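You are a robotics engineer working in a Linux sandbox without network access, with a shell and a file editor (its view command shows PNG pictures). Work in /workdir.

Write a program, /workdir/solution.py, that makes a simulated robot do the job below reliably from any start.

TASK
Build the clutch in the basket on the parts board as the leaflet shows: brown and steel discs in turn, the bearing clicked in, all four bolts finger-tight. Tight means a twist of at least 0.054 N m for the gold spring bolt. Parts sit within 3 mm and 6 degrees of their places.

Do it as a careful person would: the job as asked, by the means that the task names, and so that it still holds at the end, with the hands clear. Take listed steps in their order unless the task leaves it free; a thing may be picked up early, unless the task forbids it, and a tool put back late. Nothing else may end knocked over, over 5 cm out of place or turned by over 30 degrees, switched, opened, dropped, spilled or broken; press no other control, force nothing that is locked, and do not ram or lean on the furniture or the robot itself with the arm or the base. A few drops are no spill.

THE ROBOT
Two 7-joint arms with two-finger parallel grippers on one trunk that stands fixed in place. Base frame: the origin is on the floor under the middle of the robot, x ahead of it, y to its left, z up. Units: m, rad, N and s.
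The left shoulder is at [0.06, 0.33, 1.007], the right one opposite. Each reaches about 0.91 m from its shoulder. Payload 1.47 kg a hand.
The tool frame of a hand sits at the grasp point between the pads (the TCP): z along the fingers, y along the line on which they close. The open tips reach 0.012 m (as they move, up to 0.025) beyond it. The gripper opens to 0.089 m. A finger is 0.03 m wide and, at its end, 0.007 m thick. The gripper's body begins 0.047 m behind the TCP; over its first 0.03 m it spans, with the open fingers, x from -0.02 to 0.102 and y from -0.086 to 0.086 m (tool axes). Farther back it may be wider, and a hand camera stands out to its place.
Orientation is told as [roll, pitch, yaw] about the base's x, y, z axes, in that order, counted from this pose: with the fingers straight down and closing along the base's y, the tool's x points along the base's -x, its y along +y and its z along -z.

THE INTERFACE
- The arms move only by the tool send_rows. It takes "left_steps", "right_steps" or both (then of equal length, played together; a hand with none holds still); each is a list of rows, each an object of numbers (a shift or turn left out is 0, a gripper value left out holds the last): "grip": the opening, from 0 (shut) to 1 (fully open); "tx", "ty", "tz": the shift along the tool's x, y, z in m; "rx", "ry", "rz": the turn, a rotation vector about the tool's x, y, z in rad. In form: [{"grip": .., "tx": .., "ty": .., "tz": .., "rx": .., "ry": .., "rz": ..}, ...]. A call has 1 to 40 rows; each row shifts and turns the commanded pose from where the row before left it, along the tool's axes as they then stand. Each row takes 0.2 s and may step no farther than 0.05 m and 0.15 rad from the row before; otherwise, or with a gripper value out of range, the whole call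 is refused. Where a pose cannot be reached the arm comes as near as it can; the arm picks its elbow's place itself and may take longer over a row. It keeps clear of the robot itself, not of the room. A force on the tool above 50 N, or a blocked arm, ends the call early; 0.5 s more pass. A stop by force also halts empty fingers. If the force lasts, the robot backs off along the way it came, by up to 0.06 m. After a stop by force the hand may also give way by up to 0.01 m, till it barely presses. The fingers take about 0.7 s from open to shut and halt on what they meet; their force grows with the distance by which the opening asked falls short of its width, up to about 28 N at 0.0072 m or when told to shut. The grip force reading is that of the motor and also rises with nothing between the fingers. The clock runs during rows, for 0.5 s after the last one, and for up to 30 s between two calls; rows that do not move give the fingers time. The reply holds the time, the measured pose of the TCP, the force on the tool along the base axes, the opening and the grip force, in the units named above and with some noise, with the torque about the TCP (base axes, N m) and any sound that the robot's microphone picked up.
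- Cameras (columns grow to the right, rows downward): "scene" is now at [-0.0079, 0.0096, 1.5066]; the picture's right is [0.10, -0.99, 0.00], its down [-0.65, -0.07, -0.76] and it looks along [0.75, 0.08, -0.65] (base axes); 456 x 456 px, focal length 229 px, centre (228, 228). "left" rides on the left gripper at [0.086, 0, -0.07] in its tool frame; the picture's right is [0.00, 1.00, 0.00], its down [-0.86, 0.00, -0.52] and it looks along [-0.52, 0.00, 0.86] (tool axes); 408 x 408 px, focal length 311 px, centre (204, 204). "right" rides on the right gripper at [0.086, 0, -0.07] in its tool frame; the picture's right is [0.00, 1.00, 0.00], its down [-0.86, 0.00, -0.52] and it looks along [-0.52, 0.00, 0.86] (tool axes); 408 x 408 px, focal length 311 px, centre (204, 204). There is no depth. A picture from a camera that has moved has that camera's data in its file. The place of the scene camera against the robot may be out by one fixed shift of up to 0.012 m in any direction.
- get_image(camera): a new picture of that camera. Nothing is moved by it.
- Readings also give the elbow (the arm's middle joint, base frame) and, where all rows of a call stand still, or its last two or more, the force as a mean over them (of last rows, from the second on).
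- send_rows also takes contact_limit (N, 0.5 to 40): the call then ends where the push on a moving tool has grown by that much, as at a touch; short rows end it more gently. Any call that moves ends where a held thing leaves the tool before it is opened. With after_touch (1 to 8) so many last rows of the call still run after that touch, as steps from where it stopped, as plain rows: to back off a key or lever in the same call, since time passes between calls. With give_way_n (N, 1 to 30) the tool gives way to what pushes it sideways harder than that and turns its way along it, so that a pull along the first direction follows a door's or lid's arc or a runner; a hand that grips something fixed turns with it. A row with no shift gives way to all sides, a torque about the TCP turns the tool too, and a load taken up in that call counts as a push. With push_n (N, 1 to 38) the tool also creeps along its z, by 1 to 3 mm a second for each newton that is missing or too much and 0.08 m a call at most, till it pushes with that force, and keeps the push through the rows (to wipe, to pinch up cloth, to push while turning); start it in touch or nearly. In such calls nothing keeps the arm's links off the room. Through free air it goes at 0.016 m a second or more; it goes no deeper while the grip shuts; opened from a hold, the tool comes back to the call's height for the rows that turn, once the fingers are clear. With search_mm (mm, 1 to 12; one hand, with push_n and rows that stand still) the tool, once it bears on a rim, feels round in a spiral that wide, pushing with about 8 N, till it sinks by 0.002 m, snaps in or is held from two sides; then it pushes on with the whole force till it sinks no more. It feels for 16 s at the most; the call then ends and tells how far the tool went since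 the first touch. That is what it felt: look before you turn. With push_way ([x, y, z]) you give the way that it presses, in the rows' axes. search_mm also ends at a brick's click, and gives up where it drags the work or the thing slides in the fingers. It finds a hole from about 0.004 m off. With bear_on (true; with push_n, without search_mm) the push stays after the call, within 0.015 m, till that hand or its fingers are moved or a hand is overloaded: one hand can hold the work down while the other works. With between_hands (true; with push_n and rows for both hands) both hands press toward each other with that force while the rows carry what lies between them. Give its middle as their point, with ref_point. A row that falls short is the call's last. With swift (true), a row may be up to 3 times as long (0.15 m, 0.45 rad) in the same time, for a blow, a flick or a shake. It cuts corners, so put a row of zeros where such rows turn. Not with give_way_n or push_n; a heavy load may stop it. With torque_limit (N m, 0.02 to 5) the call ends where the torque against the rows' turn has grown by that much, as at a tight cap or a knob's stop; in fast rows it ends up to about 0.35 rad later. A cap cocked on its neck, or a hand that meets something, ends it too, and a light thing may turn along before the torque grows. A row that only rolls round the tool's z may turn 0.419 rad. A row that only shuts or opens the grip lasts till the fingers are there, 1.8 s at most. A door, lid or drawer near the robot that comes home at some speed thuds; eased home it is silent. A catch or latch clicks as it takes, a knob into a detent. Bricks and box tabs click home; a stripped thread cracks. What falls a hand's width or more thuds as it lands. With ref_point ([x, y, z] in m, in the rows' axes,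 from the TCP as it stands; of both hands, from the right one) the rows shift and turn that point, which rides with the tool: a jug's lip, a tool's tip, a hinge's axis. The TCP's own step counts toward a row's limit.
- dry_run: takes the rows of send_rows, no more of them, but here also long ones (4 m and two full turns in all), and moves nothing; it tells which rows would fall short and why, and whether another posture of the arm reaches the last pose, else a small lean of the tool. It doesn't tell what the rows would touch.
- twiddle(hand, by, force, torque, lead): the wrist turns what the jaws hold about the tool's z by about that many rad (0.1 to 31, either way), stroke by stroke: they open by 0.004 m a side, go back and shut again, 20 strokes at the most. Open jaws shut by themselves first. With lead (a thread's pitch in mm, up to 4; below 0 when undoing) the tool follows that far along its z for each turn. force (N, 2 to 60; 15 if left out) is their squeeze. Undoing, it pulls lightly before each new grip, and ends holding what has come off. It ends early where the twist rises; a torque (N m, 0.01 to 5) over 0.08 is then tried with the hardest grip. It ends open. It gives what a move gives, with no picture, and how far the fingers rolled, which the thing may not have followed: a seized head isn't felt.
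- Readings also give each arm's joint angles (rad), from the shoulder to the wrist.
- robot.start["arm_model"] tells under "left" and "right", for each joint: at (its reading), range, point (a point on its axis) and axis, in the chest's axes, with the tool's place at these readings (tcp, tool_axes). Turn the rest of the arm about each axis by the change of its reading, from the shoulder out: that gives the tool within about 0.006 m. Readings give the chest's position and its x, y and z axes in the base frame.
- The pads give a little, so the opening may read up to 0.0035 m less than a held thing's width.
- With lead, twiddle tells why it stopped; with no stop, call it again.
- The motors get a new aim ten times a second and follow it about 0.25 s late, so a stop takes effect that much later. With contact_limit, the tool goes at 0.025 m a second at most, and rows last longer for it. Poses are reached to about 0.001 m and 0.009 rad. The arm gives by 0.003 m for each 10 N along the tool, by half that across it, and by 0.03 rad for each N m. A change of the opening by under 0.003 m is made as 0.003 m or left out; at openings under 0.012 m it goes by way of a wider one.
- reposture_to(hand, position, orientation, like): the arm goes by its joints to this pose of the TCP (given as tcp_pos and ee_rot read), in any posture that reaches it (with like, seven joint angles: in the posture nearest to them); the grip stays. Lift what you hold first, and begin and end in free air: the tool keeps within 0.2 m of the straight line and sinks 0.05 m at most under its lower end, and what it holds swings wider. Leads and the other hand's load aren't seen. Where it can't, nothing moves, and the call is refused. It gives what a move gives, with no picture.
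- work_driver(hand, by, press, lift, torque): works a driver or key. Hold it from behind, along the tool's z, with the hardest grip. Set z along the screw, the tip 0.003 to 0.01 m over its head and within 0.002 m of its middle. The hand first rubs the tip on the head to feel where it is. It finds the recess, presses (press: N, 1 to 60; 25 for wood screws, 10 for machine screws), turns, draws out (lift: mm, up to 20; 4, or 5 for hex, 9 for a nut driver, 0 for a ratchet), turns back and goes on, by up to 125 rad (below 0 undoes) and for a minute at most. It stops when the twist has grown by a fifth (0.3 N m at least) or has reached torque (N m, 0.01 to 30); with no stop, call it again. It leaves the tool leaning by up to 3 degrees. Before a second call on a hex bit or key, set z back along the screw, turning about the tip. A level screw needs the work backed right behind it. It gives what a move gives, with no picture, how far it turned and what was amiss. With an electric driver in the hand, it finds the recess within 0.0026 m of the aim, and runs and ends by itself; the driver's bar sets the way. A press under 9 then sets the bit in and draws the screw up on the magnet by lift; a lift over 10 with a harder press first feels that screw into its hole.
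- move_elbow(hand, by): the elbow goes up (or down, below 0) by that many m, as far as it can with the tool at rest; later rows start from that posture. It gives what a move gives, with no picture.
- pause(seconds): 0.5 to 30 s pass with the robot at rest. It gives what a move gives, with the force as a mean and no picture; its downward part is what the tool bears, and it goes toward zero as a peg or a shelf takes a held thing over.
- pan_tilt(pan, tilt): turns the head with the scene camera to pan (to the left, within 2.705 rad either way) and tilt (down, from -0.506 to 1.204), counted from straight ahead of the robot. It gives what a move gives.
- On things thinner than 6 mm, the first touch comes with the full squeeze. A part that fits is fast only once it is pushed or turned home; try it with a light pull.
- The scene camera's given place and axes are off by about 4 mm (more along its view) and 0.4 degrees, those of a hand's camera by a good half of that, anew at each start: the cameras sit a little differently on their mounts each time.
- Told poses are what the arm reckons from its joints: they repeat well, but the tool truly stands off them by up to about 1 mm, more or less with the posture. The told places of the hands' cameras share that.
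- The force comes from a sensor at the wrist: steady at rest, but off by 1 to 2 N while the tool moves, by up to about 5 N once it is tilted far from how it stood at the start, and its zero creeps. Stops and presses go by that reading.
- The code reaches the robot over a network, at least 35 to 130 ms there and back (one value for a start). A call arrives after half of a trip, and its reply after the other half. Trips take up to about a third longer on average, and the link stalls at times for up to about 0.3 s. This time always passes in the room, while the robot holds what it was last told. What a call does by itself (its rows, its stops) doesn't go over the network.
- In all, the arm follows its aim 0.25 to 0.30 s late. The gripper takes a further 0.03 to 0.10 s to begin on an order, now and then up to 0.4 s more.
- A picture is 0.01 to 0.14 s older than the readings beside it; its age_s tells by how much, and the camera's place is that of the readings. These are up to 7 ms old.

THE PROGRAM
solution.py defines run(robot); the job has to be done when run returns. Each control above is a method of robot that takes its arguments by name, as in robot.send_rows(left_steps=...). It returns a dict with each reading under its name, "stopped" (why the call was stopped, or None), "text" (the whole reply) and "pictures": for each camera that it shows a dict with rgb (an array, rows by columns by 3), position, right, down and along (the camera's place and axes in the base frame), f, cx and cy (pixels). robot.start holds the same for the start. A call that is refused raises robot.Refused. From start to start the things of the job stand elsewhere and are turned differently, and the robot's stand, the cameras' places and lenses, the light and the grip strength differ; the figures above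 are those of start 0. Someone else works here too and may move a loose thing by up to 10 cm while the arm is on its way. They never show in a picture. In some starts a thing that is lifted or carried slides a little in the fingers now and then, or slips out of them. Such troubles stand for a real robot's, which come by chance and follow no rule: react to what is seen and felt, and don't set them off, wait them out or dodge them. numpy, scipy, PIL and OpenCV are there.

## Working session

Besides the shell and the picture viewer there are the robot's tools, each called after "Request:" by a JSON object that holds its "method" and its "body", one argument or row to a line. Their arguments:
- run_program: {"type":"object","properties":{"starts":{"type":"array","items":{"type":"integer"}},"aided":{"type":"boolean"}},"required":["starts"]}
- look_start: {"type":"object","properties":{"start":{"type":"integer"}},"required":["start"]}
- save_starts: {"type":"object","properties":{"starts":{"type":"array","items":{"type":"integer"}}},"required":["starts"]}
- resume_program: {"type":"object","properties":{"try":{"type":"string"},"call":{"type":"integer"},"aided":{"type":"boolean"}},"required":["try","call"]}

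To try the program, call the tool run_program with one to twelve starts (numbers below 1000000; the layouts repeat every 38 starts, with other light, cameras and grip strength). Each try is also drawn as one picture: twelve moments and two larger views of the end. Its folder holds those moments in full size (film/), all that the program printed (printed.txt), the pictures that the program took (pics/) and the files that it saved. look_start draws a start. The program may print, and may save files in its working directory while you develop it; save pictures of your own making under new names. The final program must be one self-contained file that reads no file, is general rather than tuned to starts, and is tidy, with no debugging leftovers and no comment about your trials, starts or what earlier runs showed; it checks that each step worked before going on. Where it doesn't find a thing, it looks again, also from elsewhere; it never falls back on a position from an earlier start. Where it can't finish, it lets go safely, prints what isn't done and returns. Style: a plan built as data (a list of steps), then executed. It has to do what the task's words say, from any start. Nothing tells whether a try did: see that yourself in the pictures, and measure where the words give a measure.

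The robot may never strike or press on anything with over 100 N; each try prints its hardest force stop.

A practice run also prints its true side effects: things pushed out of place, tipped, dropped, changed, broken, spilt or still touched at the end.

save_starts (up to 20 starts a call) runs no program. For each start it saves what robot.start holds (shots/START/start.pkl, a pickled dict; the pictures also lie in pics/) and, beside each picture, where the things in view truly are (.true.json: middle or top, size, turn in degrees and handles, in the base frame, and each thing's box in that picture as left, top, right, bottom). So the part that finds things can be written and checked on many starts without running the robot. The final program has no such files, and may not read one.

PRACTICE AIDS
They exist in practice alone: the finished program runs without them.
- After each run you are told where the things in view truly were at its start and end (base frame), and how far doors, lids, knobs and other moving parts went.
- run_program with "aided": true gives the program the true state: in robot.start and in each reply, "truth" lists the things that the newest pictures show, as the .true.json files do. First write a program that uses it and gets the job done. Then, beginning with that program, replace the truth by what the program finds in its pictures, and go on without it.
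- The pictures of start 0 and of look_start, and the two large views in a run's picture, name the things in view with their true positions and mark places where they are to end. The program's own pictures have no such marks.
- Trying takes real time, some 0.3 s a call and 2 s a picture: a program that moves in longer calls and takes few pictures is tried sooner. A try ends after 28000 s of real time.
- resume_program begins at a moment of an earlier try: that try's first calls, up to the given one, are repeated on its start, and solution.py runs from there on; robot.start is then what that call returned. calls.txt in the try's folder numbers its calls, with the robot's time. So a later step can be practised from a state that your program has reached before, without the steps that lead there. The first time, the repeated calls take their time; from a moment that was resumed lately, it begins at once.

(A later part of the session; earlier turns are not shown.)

```bash
cd /workdir && cat src/g_grips.py src/h_eyes.py
```

```text
# --------------------------------------------------------------------------- choosing grips

STEEPEST_HAND = 62 * DEG
HOVER = shift(z=-55 * MM)  # from a gripping pose back to where the camera has the part in view
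LET_GO = 4.5 * MM  # by how much the fingers open in the basket
RESTAGE_COST = 4.0
DISC_BITE = 6.5 * MM
RING_GRIP = 73.5 * MM  # the opening at which the fingers' backs hold a disc from inside


@dataclass(frozen=True, eq=False)
class Grip:
    tool: np.ndarray  # the tool's pose in the part's frame
    width: float
    opening: float  # of the fingers, when they come down round the part
    lean: float = 0.0  # of the tool against the part's axis
    cost: float = 0.0
    give: float = 3.5 * MM  # by how much the width may come out less
    swivel: float = 0.0  # how easily the part turns between the pads, from 0 to 1


def inset(tools, points, width):
    """How far inside the outline of the pads each point is, seen along the line on which they close."""
    local = carry(inverse(tools), points)
    return np.minimum(PAD_HALF - np.abs(local[..., 0]), tip_reach(width) - local[..., 2])


@functools.cache
def grips_of(kind):
    """The ways in which the pads can take a part by one of its handles and touch nothing wider."""
    grips, most = [], {PLATE: 30, SPRING: 90}.get(kind, 165)
    for low, high, radius in kind.body[list(kind.handles)]:
        length, width = high - low, 2 * radius
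        heights = [low + length / 2] + [high - 6 * MM] * int(length > 0.02)
        depths = (3 * MM, 5.5 * MM) if length > 0.02 else np.arange(5) * 1.3 * MM
        wider = [edge_points(np.array([-1, 1]) * np.sqrt(r ** 2 - radius ** 2), (0, 0), (a, b), MM)
                 for a, b, r in kind.body if r > radius]
        for lean, height, depth, offset in itertools.product(ticks(most, 15) * DEG, heights, depths, (0, -7, 7, -11, 11)):
            tool = shift(z=height) @ spin(Y, lean) @ pose(axes=HAND_DOWN) @ shift(offset * MM, 0, depth - tip_reach(width))
            insets = inset(tool, np.linspace(low, high, 20)[:, None] * Z, width)
            contact, bite = (insets > 0.6 * MM).mean() * length, np.quantile(insets, 1 - 1.7 * MM / length)
            if bite > MM and all(inset(tool, points, width).max() < -1.2 * MM for points in wider):
                cost = 1.5 * ramp(contact, 7 * MM, 2 * MM) + 4 * ramp(bite, 4 * MM, MM) ** 2 + 0.5 * (offset / 11) ** 2
                grips.append(Grip(tool, width, kind.opening, lean, cost, swivel=ramp(contact, 3 * MM, 2 * MM)))
    return grips


def face_pinch(kind, azimuth=0.0, lean=0.0, side=1):
    """The tool's pose in a disc's frame, with the pads on the faces of its rim."""
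    rim = spin(Z, azimuth) @ shift(DISC_OUTSIDE - DISC_BITE, 0, kind.length / 2)
    return rim @ spin(Y, lean) @ aligned(tip_reach(kind.length) * X, -X, side * Z)


def disc_grips(disc, on_basket):
    """The ways to take a disc: by its faces near its top, across the width of its ring, or from inside."""
    kind, uphill = disc.kind, np.arctan2(disc.pose[2, 1], disc.pose[2, 0])
    grips = [Grip(face_pinch(kind, azimuth, lean, side), kind.length, kind.opening,
                  cost=40 * abs(lean) + 10 * wrapped(azimuth - uphill) ** 2)
             for azimuth, lean, side in itertools.product(np.arange(22.5, 360, 45) * DEG, ticks(17.5, 2.5) * DEG, (-1, 1))]
    inner = np.sqrt(DISC_INSIDE ** 2 - PAD_HALF ** 2)
    width, azimuths = kind.radius - inner, np.arange(0, 360, 45 if kind is BROWN else 22.5) * DEG
    for azimuth, along, across, depth in itertools.product(azimuths, ticks(20, 20) * DEG, ticks(24, 12) * DEG, np.array([1, 4.5, 8.5]) * MM):
        bite = depth + kind.length / 2 - PAD_HALF * np.tan(abs(along)) - width / 2 * np.tan(abs(across))
        band = spin(Z, azimuth) @ shift(inner + width / 2, 0, kind.length / 2) @ spin(X, along) @ spin(Y, across)
        cost = 3 + 3 * ramp(bite, 5.5 * MM, 2 * MM) + depth / (6 * MM) + abs(across) / (5 * DEG)
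        grips += [Grip(band @ aligned((tip_reach(width) - depth) * Z, -Z, side * X), width, width + 8 * MM, cost=cost)
                  for side in (-1, 1) if bite > 2 * MM]
    holds = itertools.product(np.arange(0, 360, 22.5) * DEG, (4.6, 3), (64, 67, 70)) if on_basket else ()
    return grips + [Grip(level(0, 0, kind.length / 2 + tip_reach(RING_GRIP) - depth * MM, yaw) @ pose(axes=HAND_DOWN),
                         RING_GRIP, opening * MM, cost=4.6 - depth + ((opening - 64) / 6) ** 2) for yaw, depth, opening in holds]


def symmetries_of(kind):
    """The turns that leave a part as it is."""
    rolls = [spin(Z, angle * DEG) for angle in range(0, 360, 90 if kind is PLATE else 15)]
    flip = shift(z=kind.length) @ spin(Y, np.pi)
    return np.array(rolls + [flip @ roll for roll in rolls if kind is SPRING])


def nearest_alike(where, like, kind):
    """The same placing of a part as where, turned as nearly as it can be like another pose."""
    if kind is PLATE:
        return min(where @ symmetries_of(kind), key=lambda turned: norm(rotation_vector(inverse(like) @ turned)))
    axis = where[:3, 2] * np.sign(where[:3, 2] @ like[:3, 2])
    return aligned(Part(kind, where).middle - axis * kind.length / 2, axis, like[:3, 1])


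@dataclass
class Reach:
    """For each arm and grip, the best tool pose at which a part has a certain pose, and its cost."""
    where: np.ndarray
    costs: np.ndarray
    tools: np.ndarray


@dataclass
class Move:
    arm: Arm
    grip: Grip
    start: np.ndarray  # the part's pose as it is taken
    end: np.ndarray = None  # and as it is let go; None if any free spot will do
    settled: np.ndarray = None  # where it then comes to lie; None if that is its goal


class Planner:
    """Finds the arm, the grip and, if need be, a stop on the table that bring a part to a goal."""

    def __init__(self, arms, bench, part, failures=()):
        self.arms, self.bench, self.part, self.kind = arms, bench, part, part.kind
        self.failures = failures  # tool poses at which the fingers failed to get the part
        self.room = bench.heights(without=part)
        self.grips = disc_grips(part, bench.is_in_basket(part.middle)) if part.kind.hole else grips_of(part.kind)
        self.quality = np.array([grip.cost for grip in self.grips])
        self.leans = np.array([grip.lean for grip in self.grips])

    def stance_costs(self, tools):
        """For each arm, what it costs to bring the hand down to each of these tool poses."""
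        gaps = np.minimum(self.room.gap(carry(tools, body_points(self.kind.opening)), 8).min(1),
                          self.room.hand_gap(tools @ HOVER, self.kind.opening, 3))
        costs = np.where(gaps < 6 * MM, np.inf, ramp(gaps, 20 * MM, 6 * MM)) + 1.5 * ((np.pi - tilt_of(tools)) / STEEPEST_HAND) ** 2
        for failed in self.failures:
            likeness = np.abs(tools[:, :3, 1] @ failed[:3, 1]) * (tools[:, :3, 2] @ failed[:3, 2])
            costs += (2 + 3 * ramp(likeness, 0.8, 0.97)) * (norm((tools - failed)[:, :3, 3]) < 0.03)
        return np.array([costs + arm.chain.solve(tools, self.room)[1] for arm in self.arms])

    def finger_costs(self, tools, opening):
        """What it costs that the open fingers pass close by other things."""
        points = carry(tools, finger_points(opening))
        return sum(0.9 * ramp(self.room.gap(points, berth).min(-1), 0.7 * MM, -1.5 * MM) for berth in (2, 4))

    def reach(self, where, slack=0.0, opening=None):
        """Rates all grips on the part at a pose, or at up to slack above it."""
        kind, room = self.kind, self.room
        turned = where @ symmetries_of(kind)
        if tilt_of(where) > 25 * DEG and tilt_of(where) < 155 * DEG:
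            turned = turned[np.abs(turned[:, 2, 1]) < 0.3]
        tools = turned[None] @ np.array([grip.tool for grip in self.grips])[:, None]
        costs = np.where(np.pi - tilt_of(tools) < STEEPEST_HAND, 0.0, np.inf)
        widths = np.array([grip.width for grip in self.grips])
        for width in set(widths):
            which = np.nonzero(np.isfinite(costs) & (widths == width)[:, None])
            spread = width + opening if opening else kind.opening
            gaps = room.finger_gap(tools[which], spread, 0)
            raised = np.maximum(0, 0.8 * MM - gaps)
            tools[which] = moved(tools[which], np.minimum(raised, slack)[:, None] * Z)
            costs[which] += np.where(raised > slack, np.inf, 1.5 * raised / (slack + MM))
            which = np.nonzero(np.isfinite(costs) & (widths == width)[:, None])
            costs[which] += self.finger_costs(tools[which], spread)

        families = sorted(set(self.leans))
        family = np.searchsorted(families, self.leans)
        totals = np.full((len(self.arms), len(families), len(turned)), np.inf)
        best = np.array([np.where(family == f, costs.T + self.quality, np.inf).argmin(1) for f in range(len(families))])
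        f, r = np.nonzero(np.isfinite(costs[best, np.arange(len(turned))]) & (family[best] == np.arange(len(families))[:, None]))
        if len(f):
            totals[:, f, r] = self.stance_costs(tools[best[f, r], r])
        costs = costs + totals[:, family]
        return Reach(where, costs.min(2), tools[np.arange(len(self.grips)), costs.argmin(2)])

    def stops(self):
        """Ways to let the part go on a free spot, each rated as it then lies and as it is let go."""
        kind, stops = self.kind, []
        for spot, azimuth in itertools.product(self.bench.free_spots(kind, self.room), np.arange(0, 360, 60)):
            def lying(tilt):
                axis = Z * np.cos(tilt * DEG) + heading(yaw_of(self.bench.board) + azimuth * DEG) * np.sin(tilt * DEG)
                return self.room.resting(kind, along_axis(spot, axis, kind))

            for rest, releases in kind.rests:
                if rest or not azimuth:
                    settled = self.reach(lying(rest))
                stops += [(settled, self.reach(lying(tilt), 3 * MM), abs(tilt - rest) / 8) for tilt in releases if tilt or not azimuth]
        return stops

    def next_move(self, goal, slack):
        """The next move of the part on its way to a goal, or to up to slack above it."""
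        pick, fit = self.reach(self.part.pose), self.reach(goal, slack, LET_GO)
        options = [(fit.costs + [(grip.lean / (25 * DEG)) ** 2 + 3 * grip.swivel for grip in self.grips], fit, None)]
        if (pick.costs + self.quality + options[0][0]).min() > RESTAGE_COST + 1.5:
            for _ in range(3):
                to_go = np.min([costs for costs, _, _ in options], 0) + self.quality
                options[1:] = [(release.costs + risk + RESTAGE_COST + (settled.costs + to_go).min(), release, settled.where)
                               for settled, release, risk in self.stops]
        totals = np.array([costs for costs, _, _ in options]) + pick.costs + self.quality
        for index in np.argsort(totals, axis=None)[:200]:
            option, a, g = np.unravel_index(index, totals.shape)
            arm, (_, release, settled) = self.arms[a], options[option]
            tools = np.array([pick.tools[a, g], release.tools[a, g]])
            if np.isfinite(totals[option, a, g]) and self.is_in_reach(arm, tools):
                return Move(arm, self.grips[g], *(tools @ inverse(self.grips[g].tool)), settled)
        return self.rough_move()

    def is_in_reach(self, arm, tools):
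        return np.isfinite(arm.chain.solve(np.vstack([tools, tools @ HOVER]), self.room)[1]).all()

    def rough_move(self):
        """Any way at all to get the part between the fingers, so as to carry it to a better place."""
        part, grips = self.part, []
        rims = carry(part.pose, part.kind.rims().reshape(-1, 3))
        for yaw, pitch in itertools.product(np.arange(0, 360, 15) * DEG, ticks(54, 18) * DEG):
            across = (rims - part.middle) @ heading(yaw + np.pi / 2)
            width, opening = np.ptp(across), np.ptp(across) + 5 * MM
            sides = rims[across < across.min() + MM], rims[across > across.max() - MM]
            centred = level(*part.middle, yaw) @ shift(y=across.min() + width / 2) @ spin(Y, pitch) @ pose(axes=HAND_DOWN)
            tools = np.array([centred @ shift(x, 0, z - tip_reach(min(width, FULL_OPENING)))
                              for x in ticks(16 * MM, 4 * MM) for z in ticks(9 * MM, 1.5 * MM)])
            if opening < FULL_OPENING:
                bites = np.min([inset(tools, side, width).max(1) for side in sides], 0)
                skew = norm(np.cross(sides[0].mean(0) - sides[1].mean(0), centred[:3, 1]))
                costs = np.where((bites > 0) & (self.room.finger_gap(tools, opening, 0) > 0.5 * MM),
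                                 4 * ramp(bites, 5 * MM, 0) ** 2 + self.finger_costs(tools, opening) + skew / (5 * MM), np.inf)
                grips.append(Grip(inverse(part.pose) @ tools[costs.argmin()], width, opening, cost=costs.min(), give=width - 2 * MM))
        return self.any_move(grips)

    def disc_move(self):
        """The easiest way to take a disc; None if there is none."""
        tools, costs = self.part.pose @ np.array([grip.tool for grip in self.grips]), np.full(len(self.grips), np.inf)
        openings = np.array([grip.opening for grip in self.grips])
        for opening in set(openings):
            which = np.flatnonzero((openings == opening) & (np.pi - tilt_of(tools) < STEEPEST_HAND))
            which = which[self.room.finger_gap(tools[which], opening, 0) > 0.2 * MM]
            costs[which] = self.quality[which] + self.finger_costs(tools[which], opening)
        return self.any_move([replace(grip, cost=cost) for grip, cost in zip(self.grips, costs) if np.isfinite(cost)])

    def disc_slide(self):
        """The shortest free slide after which a flat disc can be taken, as a vector; None if there is none."""
        disc, others = self.part, [part for part in self.bench.loose if part is not self.part]
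        ring = carry(disc.pose, np.vstack([circle(radius, count=64) for radius in (DISC_INSIDE - 2 * MM, disc.kind.radius + 2 * MM)]))
        ways = heading(yaw_of(self.bench.board) + np.arange(12) * 30 * DEG) if tilt_of(disc.pose) < 6 * DEG else ()
        for length, way in itertools.product(np.arange(10, 160, 10) * MM, ways):
            free = self.room.gap(ring + np.linspace(0, length + 5 * MM, 30)[:, None, None] * way).min() > self.room.gap(ring).min() - MM
            if free and self.room.gap(disc.middle + length * way, -20) < 8 * MM:
                slid = Part(disc.kind, moved(disc.pose, length * way))
                if Planner(self.arms, self.bench.with_only(slid, *others), slid).disc_move():
                    return (length + 5 * MM) * way
        return None

    def any_move(self, grips):
        """The easiest of these grips on the part as it lies, with no regard to where it is to go; else None."""
        if not grips:
            return None
        tools = self.part.pose @ np.array([grip.tool for grip in grips])
        ways = [4 * norm((tools - arm.aim)[:, :3, 3]) + 0.3 * norm(rotation_vector(inverse(arm.aim) @ tools)) for arm in self.arms]
        totals = self.stance_costs(tools) + ways + [grip.cost for grip in grips]
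        for a, g in zip(*np.unravel_index(np.argsort(totals, axis=None)[:100], totals.shape)):
            free = self.room.gap(carry(tools[g], body_points(grips[g].opening)), 4).min() > 3 * MM
            if np.isfinite(totals[a, g]) and free and self.is_in_reach(self.arms[a], tools[g, None]):
                return Move(self.arms[a], grips[g], self.part.pose)
        return None


# --------------------------------------------------------------------------- looking round

SMALL_PARTS = {PLATE: 1, BEARING: 1, SPRING: 4, BOLT: 4, PIN: 1}
SURVEY = [(x, y, 0.28, 70) for x, y in ((-0.08, -0.33), (0.11, -0.33), (0.11, -0.13), (-0.08, -0.13), (-0.10, 0.06), (0.11, 0.06))]
SEARCH = [(x, y, 0.22, 58) for x, y in ((0, 0), (0.16, 0.05), (0.16, -0.1), (0.2, -0.26), (0.15, -0.44), (0, -0.25),
                                        (-0.08, -0.44), (-0.16, -0.27), (-0.16, -0.1), (-0.14, 0.07))]

DISC_SEARCH = [(0, 0.17, 0), (0, 0, 0), (-0.15, 0.1, 0), (0.1, 0.1, 0), (0, 0.32, 0), (0, -0.18, 0)]


class Worker:
    """The robot with what it knows of the bench: finds things and measures them."""

    def __init__(self, robot):
        self.robot, self.readings = robot, dict(robot.start)
        self.bench = Bench(level(0.6, 0.1, MAT_HEIGHT))
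        self.both = [Arm(robot, side, self.readings, self.bench) for side in ("left", "right")]
        self.arms = []  # those whose cameras are calibrated
        self.active = None

    def use(self, arm):
        """Makes room for one arm to work."""
        if arm is not self.active:
            for other in self.both:
                if other is not arm:
                    other.park()
            self.active = arm
        return arm

    def easiest(self, rate, arms=None):
        """Of the arms, the one for which rate(arm) gives the least cost: arm, tool pose, posture."""
        rated = [(*rate(arm), arm) for arm in arms or self.arms]
        cost, tool, angles, arm = min(rated, key=lambda option: option[0] + 1.5 * (option[3] is not self.active))
        if np.isinf(cost):
            raise Setback("no arm reaches where it is needed")
        return self.use(arm), tool, angles

    def look(self, target, distance, elevation, unlike=(), arms=None, normal=None):
        """Takes a picture of a point, from another side than the given pictures."""
        eyes = [shot.eye for shot in unlike]
        arm, tool, angles = self.easiest(lambda arm: arm.view_of(target, distance, elevation * DEG, eyes, normal), arms)
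        arm.travel(tool, angles, None if arm.load else FULL_OPENING)
        return arm.shoot()

    def find_board(self):
        """Finds the board roughly with the scene camera, turning the head if it must."""
        for pan, tilt in (None, None), (0.2, 0.8), (0.7, 0.8), (-0.4, 0.8):
            if pan is not None:
                self.robot.pan_tilt(pan=pan, tilt=tilt)
            shot = Shot(self.robot.get_image(camera="scene")["pictures"]["scene"])
            board, match = match_pattern([shot], woodiness, board_pattern, np.array([0.6, 0.1, MAT_HEIGHT]), 0.6,
                                         ticks(75 * DEG, 5 * DEG), 8 * MM)
            if match > 0.5:
                return self.bench.set_board(board)
        raise Setback("the parts board isn't in sight")

    def calibrate(self, arm):
        """Finds how a hand's camera sits on its mount, by rolling the wrist over the basket."""
        bench = self.bench
        target = bench.basket[:3, 3] + 0.04 * Z
        outward, tilts = unit((target - arm.chain.shoulder) * (1, 1, 0)), np.arange(0, 50, 5)[:, None] * DEG
        tools = [aligned(target - 0.09 * way, way, np.cross(outward, Z)) for way in outward * np.sin(tilts) - Z * np.cos(tilts)]
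        cost, tool, angles = arm.best_of(np.array(tools), 3 * tilts[:, 0])
        if np.isinf(cost):
            return []
        shots, sense = [], np.sign(arm.chain.axes[6] @ arm.chain.tool_axes[:, 2])
        for wrist in np.linspace(2.4, -2.4, 5) * np.copysign(1, arm.angles[6]):
            goal = tool @ spin(Z, sense * (wrist - angles[6]))
            if bench.heights().hand_gap(goal[None], FULL_OPENING, 6)[0] > 12 * MM:
                self.use(arm).travel(goal, np.append(angles[:6], wrist), FULL_OPENING)
                shots.append(arm.shoot())
        if len(shots) < 3:
            return []
        board, _ = match_pattern(shots, woodiness, mat_pattern, bench.board[:3, 3], 0.04, yaw_of(bench.board) + ticks(8 * DEG, DEG), 2 * MM)
        for outline, play, reaches in (MAT_OUTLINE, 10, (10, 5, 3, 2)), (np.vstack([MAT_OUTLINE, BASKET_OUTLINE]), 3, (3, 2, 1.5, 1.5)):
            sightings = sightings_of(shots, outline, board, Bench(board).heights())
            board, share, change = fit_edges(sightings, board, (play, play, 1, 0.3, 0.3, 2), reaches, (3, 3, 3, 0.4, 0.4, 0.4))
            arm.mount = arm.mount @ change
        if share < 0.55:
            arm.mount = np.eye(4)
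            raise Setback(f"the {arm.side} camera doesn't show the basket clearly")
        bench.set_board(level(*board[:3, 3], yaw_of(board)))
        ring = carry(bench.board, np.array([point for point in circle(0.115, BOARD_TOP, 100) if point[1] < 0.1]))
        colours = np.vstack([shot.sample(shot.rgb, shot.project(ring))[shot.shows(shot.project(ring))] for shot in shots]) + 4
        arm.wood = np.median(np.log(colours[:, ::2] / colours[:, 1:2]), 0)
        return shots

    def get_bearings(self, _):
        """Finds board, leaflet and parts, and calibrates the hands' cameras."""
        self.find_board()
        shots = [shot for arm in self.both for shot in self.calibrate(arm)]
        self.arms = [arm for arm in self.both if any(shot.arm is arm for shot in shots)]
        if not self.arms:
            raise Setback("no arm reaches the basket")
        self.find_leaflet(shots)
        views = self.tour(SURVEY)
        self.find_leaflet(shots + views)
        self.note_parts(views)

    def find_leaflet(self, shots):
        board = self.bench.board
        where, match = match_pattern(shots, paleness, leaflet_pattern, (board @ shift(0.2, 0, TABLE_TOP))[:3, 3], 0.09,
                                     yaw_of(board) + ticks(24 * DEG, 2 * DEG), 5 * MM)
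        if match > 0.6:
            papers = [cv2.GaussianBlur(paper_map(shot), None, 1.0)[..., None] * (0.5, 0) for shot in shots]
            sightings = [Sighting(shot, LEAFLET_OUTLINE, where, None, paper) for shot, paper in zip(shots, papers)]
            where = scan(sightings, where, 0.04, 5 * DEG, 3 * MM, LEAFLET_HALF)
            self.bench.leaflet = fit_edges(sightings, where, (4, 4, 0, 0, 0, 1.5), (5, 3, 2))[0]

    def tour(self, views):
        """Pictures of points of the board, as far as the arms reach."""
        shots = []
        for x, y, distance, elevation in views:
            with contextlib.suppress(Setback):
                shots.append(self.look((self.bench.board @ shift(x, y))[:3, 3], distance, elevation))
        return shots

    def note_parts(self, shots):
        """Notes where the pictures show small parts."""
        bench = self.bench
        bench.loose = [part for part in bench.loose if part.kind not in SMALL_PARTS]
        for kind, count in SMALL_PARTS.items():
            missing = count - sum(part.kind is kind for part in bench.fitted)
            for rank, (likelihood, middle) in enumerate(spot_parts(shots, kind, bench)):
                if missing and (rank < missing + 1 or likelihood > 0.2):
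                    bench.loose.append(Part(kind, pose(middle - kind.length / 2 * Z)))

    def find(self, kind):
        """A loose part of this kind, with its pose measured from close by."""
        for views in None, SURVEY, SEARCH:
            if views:
                self.note_parts(self.tour(views))
            for part in [part for part in self.bench.loose if part.kind is kind]:
                with contextlib.suppress(Setback):
                    if part.misses < 2 and self.inspect(part):
                        return part
                self.bench.loose.remove(part)
        raise Setback(f"no {kind.name} is to be seen")

    def inspect(self, part):
        """Works out from two close pictures how a part lies; False if they don't show it.

        A bearing that both show edge on is looked at once more, as its face tells which way up it is.
        """
        shots, edge_on = [self.look(part.middle, 0.17, 55).without_fitted(part.kind)], None
        for elevation in 38, 60:
            shots.append(self.look(part.middle, 0.17, elevation, shots, [shots[0].arm], edge_on).without_fitted(part.kind))
            for pair in [[earlier, shots[-1]] for earlier in shots[:-1]]:
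                where = self.make_out(part, pair)
                if where is not None:
                    part.pose, part.shots = where, pair
                    if part.kind is not BEARING or len(shots) > 2 or max(abs(shot.facing(where)) for shot in pair) > 0.4:
                        return True
                    edge_on = where[:3, 2]
        return False

    def make_out(self, part, shots):
        room = self.bench.heights(without=part)
        if part.kind is PLATE:
            where = room.resting(PLATE, pose(part.middle))
            where = scan(sightings_of(shots, PLATE_OUTLINE, where, None), where, 12 * MM, 45 * DEG, 1.5 * MM, 27 * MM)
            return self.measure_plate(shots, where)
        study = Study(part.kind, shots, room)
        where = study.any_pose(part.middle)
        return where if study.agrees(where) else None

    def measure_plate(self, shots, where):
        """The plate's pose, from near the given one; None if the pictures don't show it there."""
        room = self.bench.with_only(Part(PLATE, where)).heights()
        where, share, _ = fit_edges(sightings_of(shots, PLATE_OUTLINE, where, room), where, (3, 3, 2, 1, 1, 5), (5, 3, 2, 1.5))
        return where if share > 0.35 else None

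    def confirm(self, part, shot):
        """Measures a part once more with the picture that the hand takes just before it grips."""
        shots = [other for other in part.shots if other.arm is shot.arm] + [shot]
        if part.kind is PLATE:
            where = self.measure_plate([shot], part.pose)
        else:
            room = self.bench.heights(without=part)
            study = Study(part.kind, shots, room)
            where = study.at_rest(study.refine(study.settle(part.pose, 6)[1], (3, 3, 3, 4, 4, 0)))
            where = where if Study(part.kind, [shot], room).agrees(where) else None
        if where is None:
            raise Setback(f"the {part.kind.name} is no longer where it was")
        return where

    def search_disc(self, disc):
        """The pose of a disc that has gone astray; it is sought first where it was lost, then all round."""
        bench, kind = self.bench, disc.kind
        slots = [bench.board @ shift(slot, RACK_Y, height) @ spin(Y, 90 * DEG) for racked, slot, height in RACK if racked is kind]
        for point in [disc.middle, *carry(bench.board, np.array(DISC_SEARCH))]:
            point, shots = np.array([*point[:2], bench.board[2, 3] + 0.03]), []
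            with contextlib.suppress(Setback):
                for elevation in 70, 52, 52:
                    shots.append(self.look(point, 0.30, elevation, shots))
            for ring in find_rings(shots, kind, point, bench, slots)[:3] if len(shots) > 1 else ():
                with contextlib.suppress(Setback):
                    close = [self.look(ring[:3, 3], 0.22, 55, normal=ring[:3, 2])]
                    close.append(self.look(ring[:3, 3], 0.22, 55, close, [close[0].arm], ring[:3, 2]))
                    where = disc_on_ring(close, kind, ring, bench.heights(without=disc))
                    if where is not None:
                        return where
        raise Setback(f"the {kind.name} isn't to be seen")

    def measure_basket(self, shot):
        """Measures the basket as the arm of this picture sees it in its present posture."""
        bench, room = self.bench, self.bench.heights()
        found = basket_near(shot, bench.basket, room)
        if found is not None:
            bench.basket = found
            return
        shot = self.look(bench.basket[:3, 3] + WALL_TOP * Z, 0.28, 75, arms=[shot.arm])
        where = scan(sightings_of([shot], BASKET_RIM, bench.basket, None), bench.basket, 0.11, cell=2 * MM)
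        where = scan(sightings_of([shot], BASKET_OUTLINE, where, None), where, 3 * MM, 45 * DEG)
        found = basket_near(shot, where, None)
        if found is None:
            raise Setback("the basket isn't to be seen")
        bench.basket = found
        raise Setback("the basket isn't where it was")
```

```bash
cd /workdir && cat src/i_work.py src/j_plan.py
```

```text
# --------------------------------------------------------------------------- fitting the parts

@dataclass(frozen=True)
class Socket:
    """Levels in the basket, for the lower end of a part on its way in."""
    rim: float  # the highest thing that it can catch on
    inside: float  # below this it is in
    slack: float  # it may be let go so far above its seat


SOCKETS = {PLATE: Socket(POST_TOP, 46 * MM, 18 * MM), BEARING: Socket(50.3 * MM, 48.3 * MM, 2.5 * MM),
           SPRING: Socket(POST_TOP, 36 * MM, 7 * MM), BOLT: Socket(POST_TOP, 53.2 * MM, 2 * MM),
           PIN: Socket(52 * MM, 48 * MM, 2.5 * MM)}
PROBES = 0.8 * MM * np.array([i * X + j * heading(60 * DEG) for i, j in itertools.product(range(-3, 4), repeat=2) if abs(i + j) < 4])
DISC_PITCH = 22 * DEG
TIGHT_TORQUE = 0.10
LOOSE_BOLT, TIGHT_BOLT = 49 * MM, 43 * MM


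class Fitter(Worker):
    """The skills that put the clutch together."""

    def __init__(self, robot):
        super().__init__(robot)
        self.failures = []  # tool poses at which the fingers have just failed to get a part

    def level_of(self, where):
        return where[2, 3] - self.bench.basket[2, 3]

    def overhead(self, point, tips, width, yaws, arms=None):
        """The easiest arm and pose, fingers pointing down, with the tips at a level over a point of the basket."""
        spot, leans = (self.bench.basket @ shift(*point[:2], tips))[:3, 3], np.repeat([0, 2, 4, 6], len(yaws))

        def rate(arm):
            across = unit(np.cross(spot - arm.chain.shoulder, Z))
            tools = np.array([pose(spot) @ spin(across, lean * DEG) @ spin(Z, yaw_of(self.bench.basket) + yaw)
                              @ pose(axes=HAND_DOWN) @ shift(z=-tip_reach(width)) for lean, yaw in zip(leans, itertools.cycle(yaws))])
            over = arm.chain.solve(moved(tools, 25 * MM * Z), self.bench.heights())[1]
            return arm.best_of(tools, over + 0.3 * leans ** 2, checked=False)
        return self.easiest(rate, arms)

    def hover_over(self, arm, tool, angles, width):
        """Looks at the basket from over a tool pose in it; gives that pose anew, and the picture."""
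        local = inverse(self.bench.basket) @ tool
        way, posture = arm.lifted(tool, angles, 55 * MM)
        arm.travel(way[-1], posture, width)
        shot = arm.shoot()
        self.measure_basket(shot)
        return self.bench.basket @ local, shot

    def feel_top(self, point, expected):
        """Sets the shut finger tips on what is at a point of the basket; gives the picture taken before."""
        arm, tool, angles = self.overhead(point, expected, 0, np.arange(8) * 45 * DEG)
        tool, shot = self.hover_over(arm, tool, angles, FULL_OPENING)
        arm.grip(0)
        arm.settle(moved(tool, 18 * MM * Z), 0.02)
        arm.feel(moved(tool, -4 * MM * Z))
        return shot, self.level_of(arm.tool @ shift(z=tip_reach(0)))

    # ----- small parts

    def grasp(self, arm, part, where, grip, up=Z):
        """Comes down on a part, whose pose is where, and shuts the fingers on it.

        Close to the floor, the fingers feel for it and take their height from there.
        """
        tool = where @ grip.tool
        self.failures.append(tool)
        gap = self.bench.heights(without=part).finger_gap(tool[None], grip.opening, 0)[0]
        by_floor = gap < 6 * MM and (part.kind.hole > 0 or grip.width > 2 * part.kind.radius - MM)
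        arm.move(moved(tool, 30 * MM * up), step=0.02)
        arm.settle(moved(tool, 9 * MM * up), 0.02)
        if arm.feel(moved(tool, -(gap + 2.5 * MM) * by_floor * Z), 4) or by_floor:
            early = (arm.tool - tool)[:3, 3] @ up + gap * by_floor
            if early > 2.5 * MM:
                raise Setback(f"the fingers met something on their way to the {part.kind.name}")
            arm.rise(max(gap * by_floor, 0.5 * MM))
            where = moved(where, early * by_floor * Z)
        if not max(grip.width - grip.give, 0.4 * MM) < arm.grip(0) < grip.width + 2 * MM:
            arm.grip(grip.opening)
            raise Setback(f"the fingers missed the {part.kind.name}")
        self.failures.clear()
        self.bench.loose.remove(part)
        arm.load = Part(part.kind, inverse(arm.aim) @ where)

    def take(self, part, move):
        arm = self.use(move.arm)
        if part.shots[0].arm is not arm:
            part.shots = [self.look(part.middle, 0.17, 45, arms=[arm]).without_fitted(part.kind)]
        arm.travel(move.start @ move.grip.tool @ HOVER, width=move.grip.opening)
        part.misses += 1  # unless it ends in the hand
        where = self.confirm(part, arm.shoot().without_fitted(part.kind))
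        self.grasp(arm, part, nearest_alike(where, move.start, part.kind), move.grip)
        arm.rise(30 * MM, 0.01)

    def put_down(self, arm, where, settled):
        """Sets the held part down on the board, and notes how it should then lie."""
        tool, kind = where @ inverse(arm.load.pose), arm.load.kind
        arm.travel(moved(tool, 30 * MM * Z))
        arm.move(moved(tool, 8 * MM * Z), step=0.015)
        arm.feel(moved(tool, -4 * MM * Z))
        arm.let_go(max(kind.opening, arm.width + 7 * MM))
        self.bench.loose.insert(0, Part(kind, settled))
        arm.rise(35 * MM, 0.01)

    def plate_offset(self, shot, seat):
        """How far a seat on the pressure plate is from its place, as the plate has some play."""
        basket, plate = self.bench.basket, next(part for part in self.bench.fitted if part.kind is PLATE)
        sightings = sightings_of([shot], PLATE_OUTLINE, basket @ plate.pose, self.bench.heights())
        where, share, _ = fit_edges(sightings, basket @ plate.pose, (0.7, 0.7, 1, 0, 0, 1.5))
        offset = carry(inverse(basket) @ where @ inverse(plate.pose), np.array([seat]))[0] - seat
        return offset * (1, 1, 0) * (share > 0.35)

    def insert(self, move, seat):
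        """Lowers the held part into its place, feeling round for the way in, and lets it go."""
        arm, bench = move.arm, self.bench
        kind, socket = arm.load.kind, SOCKETS[arm.load.kind]
        end = inverse(bench.basket) @ move.end
        above = moved(end, (socket.rim + 5 * MM - end[2, 3]) * Z)
        arm.travel(bench.basket @ above @ inverse(arm.load.pose) @ shift(z=-30 * MM))
        shot = arm.shoot().without(Part(kind, arm.tool @ arm.load.pose))
        self.measure_basket(shot)
        offset = self.plate_offset(shot, seat) if kind in (BEARING, SPRING, PIN) else 0
        levels, index = np.full(len(PROBES), np.nan), norm(PROBES).argmin()
        while True:
            start, goal = (bench.basket @ moved(where, offset + PROBES[index]) @ inverse(arm.load.pose) for where in (above, end))
            if np.isnan(levels).all():
                arm.settle(start, 0.015)
            else:
                arm.move(moved(arm.aim, (start - arm.aim)[2, 3] * Z), start, step=0.015)
            arm.feel(moved(goal, -2 * MM * Z))
            levels[index] = self.level_of(arm.tool @ arm.load.pose)
            inside = socket.inside + np.clip(np.nanmax(levels) - socket.rim - MM, 0, 4 * MM)  # it may have slid in the fingers
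            if levels[index] < inside:
                break
            index = np.nanargmin(levels)
            if levels[index] >= inside:
                if not np.isnan(levels).any():
                    raise Setback(f"the {kind.name} doesn't go in")
                deepest = PROBES[levels < levels[index] + 3 * MM].mean(0)
                index = np.where(np.isnan(levels), norm(PROBES - deepest), np.inf).argmin()
        arm.let_go(move.grip.width + LET_GO)
        bench.fitted.append(Part(kind, pose(seat)))
        arm.rise(20 * MM, 0.01)

    def check_seat(self):
        """Makes sure by touch, and by colour where that tells, that the last part fitted is in its seat."""
        bench, part = self.bench, self.bench.fitted[-1]
        expected = max(part.pose[2, 3] + part.kind.length, POST_TOP * (part.kind is SPRING))
        shot, top = self.feel_top(part.pose[:3, 3], expected)
        shot.arm.rise(24 * MM)
        colour, seen = {SPRING: SPRING, BEARING: SEAL}.get(part.kind), True
        if colour:
            ring = carry(bench.basket @ part.pose, circle(colour.radius - 1.5 * MM, part.kind.length))
            seen = shot.sample(colour_map(shot, colour), shot.project(ring)).mean() > 0.15
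        if abs(top - expected) > 3 * MM or not seen:
            bench.note_unfitted()
            raise Setback(f"the {part.kind.name} isn't in its seat")

    def fit_part(self, step):
        """Brings a small part or the plate to its seat, by way of the board if it has to be turned."""
        bench = self.bench
        if bench.is_last_fitted(step.kind, step.seat):
            return self.check_seat()
        for _ in range(8):
            part, goal = self.find(step.kind), bench.basket @ pose(step.seat)
            if norm(part.middle - Part(step.kind, goal).middle) < 3 * MM and tilt_of(part.pose) < 10 * DEG:
                bench.loose.remove(part)
                return bench.fitted.append(Part(step.kind, pose(step.seat)))
            move = Planner(self.arms, bench, part, self.failures).next_move(goal, SOCKETS[step.kind].slack)
            if not move:
                raise Setback(f"no grip takes the {step.kind.name} from where it lies")
            self.take(part, move)
            if move.end is None:
                self.set_aside(move.arm)
            elif move.settled is not None:
                self.put_down(move.arm, move.end, move.settled)
            else:
                self.insert(move, step.seat)
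                return self.check_seat()
        raise Setback(f"the {step.kind.name} can't be turned the right way up")

    def click_bearing(self, step):
        """Presses the bearing home with the shut finger tips."""
        shot, top = self.feel_top(step.seat, step.seat[2] + BEARING.length)
        arm = shot.arm
        for force in (30, 37) if top > step.seat[2] + BEARING.length - 3 * MM else ():
            if not self.clicked():
                arm.send([{}] * 15, push_n=force)
        arm.send([{"tz": -0.01}] * 3)
        arm.aim = arm.tool
        if not self.clicked():
            raise Setback("the bearing didn't click")
        self.bench.fitted[-1].pose = pose(step.seat)

    def clicked(self):
        return any("snap" in sound or "click" in sound for arm in self.both for sound in arm.heard)

    def tighten_bolt(self, step):
        """Turns a bolt in by its head until it is finger-tight, and feels that it is down."""
        if not self.bench.is_last_fitted(BOLT, step.seat):
            self.fit_part(replace(step, seat=(*step.seat[:2], LOOSE_BOLT)))
        flange, width = BOLT.body[1, 1], 16 * MM
        arm, tool, angles = self.overhead(step.seat, step.seat[2] + flange, width, np.arange(12) * 30 * DEG)
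        tool, _ = self.hover_over(arm, tool, angles, width)
        arm.settle(moved(tool, 20 * MM * Z), 0.02)
        stopped = ""
        for _ in range(5):
            arm.feel(moved(arm.aim, (tool[2, 3] - 3 * MM - arm.aim[2, 3]) * Z))
            height = self.level_of(arm.tool) - tip_reach(width) - flange - step.seat[2]
            if height < 3 * MM and "twist at the wrist rose" in stopped:
                self.bench.fitted[-1].pose = pose(step.seat)
                arm.rise(15 * MM)
                return arm.rise(25 * MM)
            arm.rise(1.5 * MM)
            if height > 10.5 * MM or ("nothing" in stopped and arm.grip(0) < 2 * POST_RADIUS + 0.4 * MM):
                arm.grip(width)
                self.bench.note_unfitted()
                raise Setback("the bolt isn't in its hole")
            for _ in range(4):
                stopped = arm.call("twiddle", hand=arm.side, by=15, lead=1.0, torque=TIGHT_TORQUE)["stopped"] or ""
                if stopped:
                    break
            arm.aim = arm.tool
            arm.grip(width)
            arm.rise(2 * MM)
        raise Setback("the bolt isn't tight")

    # ----- discs

    def disc_in_basket(self, kind, seat):
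        """The pose of a disc that is in its seat or, if brown, lies on top of the basket; else None."""
        bench = self.bench
        arm, tool, angles = self.overhead((0, 0), 40 * MM, FULL_OPENING, np.arange(4) * 90 * DEG)
        shot = self.hover_over(arm, tool, angles, FULL_OPENING)[1]
        room, seated = bench.with_only().heights(), bench.basket @ pose(seat)
        if kind is STEEL:
            return seated if brownness(shot, kind, seated, room) < 0.05 else None
        on_top = bench.basket @ level(0, 0, WALL_TOP, 22.5 * DEG)
        on_top = scan([Sighting(shot, disc_outline(kind, kind.length), on_top, None, shot.layers)], on_top, 14 * MM, 22 * DEG, 1.5 * MM)
        on_top, _ = fit_disc_edges([shot], Part(kind, on_top), None, (2, 2, 0.5, 0, 0, 3), (3, 2, 1.5))
        where = max(seated, on_top, key=lambda where: brownness(shot, kind, where, room))
        return where if brownness(shot, kind, where, room) > 0.3 else None

    def find_disc(self, kind, seat):
        """The next disc of this kind; one that has been let go or lost is looked for."""
        disc = next(part for part in self.bench.loose if part.kind is kind)
        if not disc.known:
            where = self.disc_in_basket(kind, seat) if self.bench.is_in_basket(disc.middle, 0.04) else None
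            disc.pose, disc.known = self.search_disc(disc) if where is None else where, True
        return disc

    def slide_disc(self, disc, by):
        """Draws a flat disc along with the shut finger tips, set down inside its ring."""
        room, way = self.bench.heights(without=disc), unit(by)
        inside = disc.middle + 24 * MM * way
        inside = inside + (tip_reach(0) - room.gap(inside, 16)) * Z
        tools = np.array([aligned(inside, -Z, way) @ spin(Z, turn * DEG) for turn in (0, 90, 180, 270)])
        costs = np.where(np.minimum(room.hand_gap(tools, 0, 0), room.hand_gap(moved(tools, by), 0, 0)) > -2.5 * MM, 0, np.inf)
        arm, hover, angles = self.easiest(lambda arm: arm.best_of(moved(tools, 25 * MM * Z), costs, checked=False))
        arm.travel(hover, angles, 0)
        disc.known = False
        arm.feel(moved(hover, -29 * MM * Z))
        arm.rise(0.5 * MM)
        arm.feel(moved(arm.aim, by + (1 + abs(hover[:3, 1] @ way)) * 6.4 * MM * way), 10)
        disc.pose = moved(disc.pose, by)
        arm.move(moved(arm.aim, -3 * MM * way))
        arm.rise(25 * MM, 0.01)

    def take_disc(self, disc, move):
        """Takes a disc, after a last look at it."""
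        bench, kind, grip = self.bench, disc.kind, move.grip
        arm, room = self.use(move.arm), bench.heights(without=disc)
        hover = disc.pose @ grip.tool @ shift(z=-40 * MM)
        if grip.width == kind.length:
            (angles,), _ = arm.chain.solve(hover[None], room)
            arm.travel(hover @ spin(Z, -np.sign(angles[6]) * 55 * DEG), width=grip.opening)
        else:
            arm.travel(disc.pose @ grip.tool @ HOVER, width=FULL_OPENING if grip.width == RING_GRIP else grip.opening)
        shot = arm.shoot()
        if bench.is_in_basket(disc.middle):
            self.measure_basket(shot)
        where, share = fit_disc_edges([shot], disc, room, (2, 2, 0.3 if tilt_of(disc.pose) < 4 * DEG else 2, 1, 1, 1))
        disc.known = False  # from now on, until it is in the hand
        if share < 0.25:
            raise Setback(f"the {kind.name} is no longer where it was")
        where = moved(disc.pose, Part(kind, where).middle - disc.middle)
        arm.move(where @ grip.tool @ shift(z=-40 * MM))
        if grip.width == kind.length:
            self.draw_disc(arm, disc, where, grip)
        elif grip.width == RING_GRIP:
            self.hold_ring(arm, disc, where, grip)
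        else:
            self.grasp(arm, disc, where, grip, -arm.aim[:3, 2])
            arm.rise(35 * MM, 0.01)

    def draw_disc(self, arm, disc, where, grip):
        """Pinches a disc's faces and draws it up in its own plane, and out of the rack toward the basket."""
        def uphill(normal):
            return unit(Z - normal[2] * normal)
        board = self.bench.board
        self.grasp(arm, disc, where, grip, uphill(where[:3, 2]))
        arm.load.pose = inverse(face_pinch(disc.kind, 22.5 * DEG))
        arm.move(moved(arm.aim, 33 * MM * uphill(arm.aim[:3, 1])), step=0.01)
        out = moved(arm.aim, 0.042 * Z - 0.13 * board[:3, 1])
        if (inverse(board) @ where)[1, 3] > RACK_Y - 0.04 and arm.reaches(out):
            arm.move(out, step=0.02)

    def hold_ring(self, arm, disc, where, grip):
        """Puts the fingers into a disc and spreads them till their backs hold it."""
        tool = where @ grip.tool
        self.failures.append(tool)
        arm.grip(grip.opening)
        arm.move(tool @ shift(z=-22 * MM))
        if arm.feel(tool, 4) and norm((arm.tool - tool)[:3, 3]) > 3.5 * MM:
            raise Setback(f"the fingers don't get into the {disc.kind.name}")
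        arm.grip(RING_GRIP + 7 * MM)
        self.failures.clear()
        self.bench.loose.remove(disc)
        arm.load = Part(disc.kind, inverse(arm.aim) @ where)

    def leave_disc(self, arm, width, seat):
        """Lets a disc go over the basket; until it is seen, a brown one counts as lying on top of it."""
        kind = arm.load.kind
        arm.let_go(width)
        self.bench.loose.insert(0, Part(kind, self.bench.basket @ shift(z=WALL_TOP if kind is BROWN else seat[2]), known=False))

    def lay_disc(self, arm, seat):
        """Slants a pinched disc over the basket, sets its far edge down and lets it drop.

        A steel disc goes straight to its seat; a brown one is laid with its tabs on the basket's wall.
        """
        bench, disc, room = self.bench, arm.load, self.bench.heights()
        by_faces, brown = arm.width < 6 * MM, disc.kind is BROWN
        opening = (14 * MM if brown else 9 * MM) if by_faces else arm.width + 8 * MM
        far_edge = shift(51.6 * MM, 0, WALL_TOP + 3.5 * MM) if brown else shift(53 * MM, 0, seat[2] + 2.5 * MM)
        slanted = far_edge @ spin(Y, 10 * DEG if brown and not by_faces else DISC_PITCH) @ shift(-DISC_OUTSIDE)
        across = disc.middle - tip_reach(arm.width) * Z
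        tools = np.array([bench.basket @ spin(Z, azimuth * DEG) @ slanted @ inverse(aligned(disc.middle, normal, np.cross(normal, across)))
                          for azimuth in np.arange(0 if brown and by_faces else 22.5, 360, 45)
                          for normal in (disc.pose[:3, 2], -disc.pose[:3, 2])])
        raised = np.maximum(0, 1.5 * MM - room.finger_gap(tools, opening, 1))
        tools = moved(tools, raised[:, None] * Z)
        costs = np.where(room.gap(carry(tools, body_points(opening)), 6).min(1) < 5 * MM, np.inf, raised / (3 * MM))
        _, hover, angles = self.easiest(lambda arm: arm.best_of(moved(tools, 35 * MM * Z), costs, checked=False), [arm])
        local, ahead = inverse(bench.basket) @ moved(hover, -35 * MM * Z), unit(hover[:3, :3] @ across * (1, 1, 0))
        arm.travel(hover, angles)
        shot = arm.shoot()
        self.measure_basket(shot.without(Part(disc.kind, arm.tool @ disc.pose)) if by_faces else shot)
        tool = bench.basket @ local
        for by in np.array([0, -2.5, 2, -5]) * MM:
            arm.move(moved(tool, 30 * MM * Z + by * ahead))
            if not arm.feel(moved(tool, by * ahead), 4) or (arm.tool - tool)[2, 3] < 4 * MM or brown:
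                break
        self.leave_disc(arm, opening, seat)
        if brown and by_faces:
            tips = arm.aim @ shift(z=tip_reach(opening))
            lowered = pose(bench.basket[:3, 3] - 46.3 * MM * ahead + 62 * MM * Z, (spin(np.cross(Z, ahead), 20 * DEG) @ tips)[:3, :3])
            arm.move(*between(tips, lowered, 4 * MM) @ shift(z=-tip_reach(opening)))
        arm.move(arm.aim @ shift(z=-20 * MM), step=3 * MM)

    def drop_in(self, arm, seat):
        """Centres a disc that is held from inside over the basket, turns its tabs to the slots and lets it slide down."""
        bench, disc = self.bench, Part(arm.load.kind, arm.aim @ arm.load.pose)
        height = WALL_TOP + 2.2 * MM + arm.load.middle[2] + disc.kind.length / 2
        arm.rise(max(3.5 * MM, height - self.level_of(arm.aim) + disc.kind.radius * np.sin(tilt_of(disc.pose))))
        centred = aligned(bench.basket[:3, 3] + height * Z, -Z, arm.aim[:3, 1])
        turn = wrapped(yaw_of(centred @ arm.load.pose) - yaw_of(bench.basket), 45 * DEG) * (disc.kind is BROWN)
        arm.move(centred, *between(centred, centred @ spin(Z, turn), turn=0.06), step=4 * MM)
        arm.feel(moved(arm.aim, -8.5 * MM * Z))
        self.leave_disc(arm, 64 * MM, seat)
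        arm.rise(35 * MM, 0.01)

    def fit_disc(self, step):
        """Brings a disc to its seat, from the rack or from wherever it has come to lie."""
        bench, seated = self.bench, Part(step.kind, pose(step.seat))
        for _ in range(9):
            if self.active.load:
                place = self.drop_in if self.active.width > RING_GRIP / 2 else self.lay_disc
                place(self.active, step.seat)
            disc = self.find_disc(step.kind, step.seat)
            if norm(disc.middle - carry(bench.basket, seated.middle[None])[0]) < 2.5 * MM:
                bench.loose.remove(disc)
                return bench.fitted.append(seated)
            planner = Planner(self.arms, bench, disc, self.failures)
            if move := planner.disc_move():
                self.take_disc(disc, move)
            elif (slide := planner.disc_slide()) is not None:
                self.slide_disc(disc, slide)
            else:
                disc.known = False
                raise Setback(f"no grip takes the {step.kind.name} from where it lies")
        raise Setback(f"the {step.kind.name} doesn't go down into the basket")

    # ----- when something goes wrong

    def set_aside(self, arm):
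        """Puts the held part down on a free spot of the board, the same way up."""
        bench, kind, room = self.bench, arm.load.kind, self.bench.heights()
        axes = pose(axes=(arm.aim @ arm.load.pose)[:3, :3])
        places = np.array([room.resting(kind, pose(spot) @ spin(Z, yaw) @ axes)
                           for spot in bench.free_spots(kind, room) for yaw in np.arange(8) * 45 * DEG])
        if not len(places):
            raise Setback(f"there is no room for the {kind.name} on the board")
        tools = places @ inverse(arm.load.pose)
        tools = moved(tools, np.maximum(0, MM - room.finger_gap(tools, arm.width + 7 * MM, 0))[:, None] * Z)
        _, tool, _ = self.easiest(lambda arm: arm.best_of(tools, 0, checked=False), [arm])
        self.put_down(arm, tool @ arm.load.pose, tool @ arm.load.pose)

    def make_safe(self):
        """Lifts the working hand clear and puts down what it holds."""
        arm = self.active
        if arm:
            arm.aim = arm.tool
            with contextlib.suppress(Setback):
                arm.rise(24 * MM, 0.01)
                arm.rise(20 * MM)
            with contextlib.suppress(Setback):
                if arm.load and arm.load.kind in SMALL_PARTS:
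                    self.set_aside(arm)

    def stand_clear(self):
        """Lowers what a hand still holds onto what is under it, lets go, and takes both hands away."""
        for arm in self.both:
            with contextlib.suppress(Setback):
                if arm.load:
                    arm.feel(moved(arm.aim, -0.25 * Z))
                    arm.let_go(arm.width + (-10 if arm.width > RING_GRIP - 5 * MM else 10) * MM)
                    arm.rise(35 * MM, 0.01)
                arm.park()


# --------------------------------------------------------------------------- the plan

@dataclass(frozen=True)
class Step:
    name: str
    skill: object  # a method of Fitter
    kind: Kind = None
    seat: tuple = (0, 0, 0)  # of the part's lower end, in the basket's frame


def disc_step(layer):
    seat = 0, 0, STACK_FLOOR + layer // 2 * (BROWN.length + STEEL.length) + layer % 2 * BROWN.length
    kind = STEEL if layer % 2 else BROWN
    return Step(f"{kind.name} {layer // 2 + 1}", Fitter.fit_disc, kind, seat)


PLAN = [
    Step("finding the parts", Fitter.get_bearings),
    *[disc_step(layer) for layer in range(7)],
    Step("pressure plate", Fitter.fit_part, PLATE, (0, 0, 24.3 * MM)),
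    Step("bearing", Fitter.fit_part, BEARING, (0, 0, 45 * MM)),
    Step("clicking the bearing in", Fitter.click_bearing, BEARING, (0, 0, 43.8 * MM)),
    *[Step(f"spring {n}", Fitter.fit_part, SPRING, (x, y, 26 * MM)) for n, (x, y, _) in enumerate(POSTS, 1)],
    *[step for n, (x, y, _) in enumerate(POSTS, 1)
      for step in (Step(f"bolt {n}", Fitter.fit_part, BOLT, (x, y, LOOSE_BOLT)),
                   Step(f"tightening bolt {n}", Fitter.tighten_bolt, BOLT, (x, y, TIGHT_BOLT)))],
    Step("lifter pin", Fitter.fit_part, PIN, (0, 0, 44 * MM)),
]
TRIES, SAME_SETBACKS = 9, 4


def attempt(fitter, step):
    """Tries a step until it has worked; False if it won't."""
    setbacks = []
    while len(setbacks) < TRIES and not (setbacks and setbacks.count(setbacks[-1]) >= SAME_SETBACKS):
        try:
            step.skill(fitter, step)
            return True
        except Setback as setback:
            setbacks.append(str(setback))
            print(f"{step.name}: {setback}")
            fitter.make_safe()
    return False


def run(robot):
    fitter = Fitter(robot)
    for number, step in enumerate(PLAN):
        if not attempt(fitter, step):
            print("Not done:", ", ".join(step.name for step in PLAN[number:]))
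            break
    fitter.stand_clear()
```

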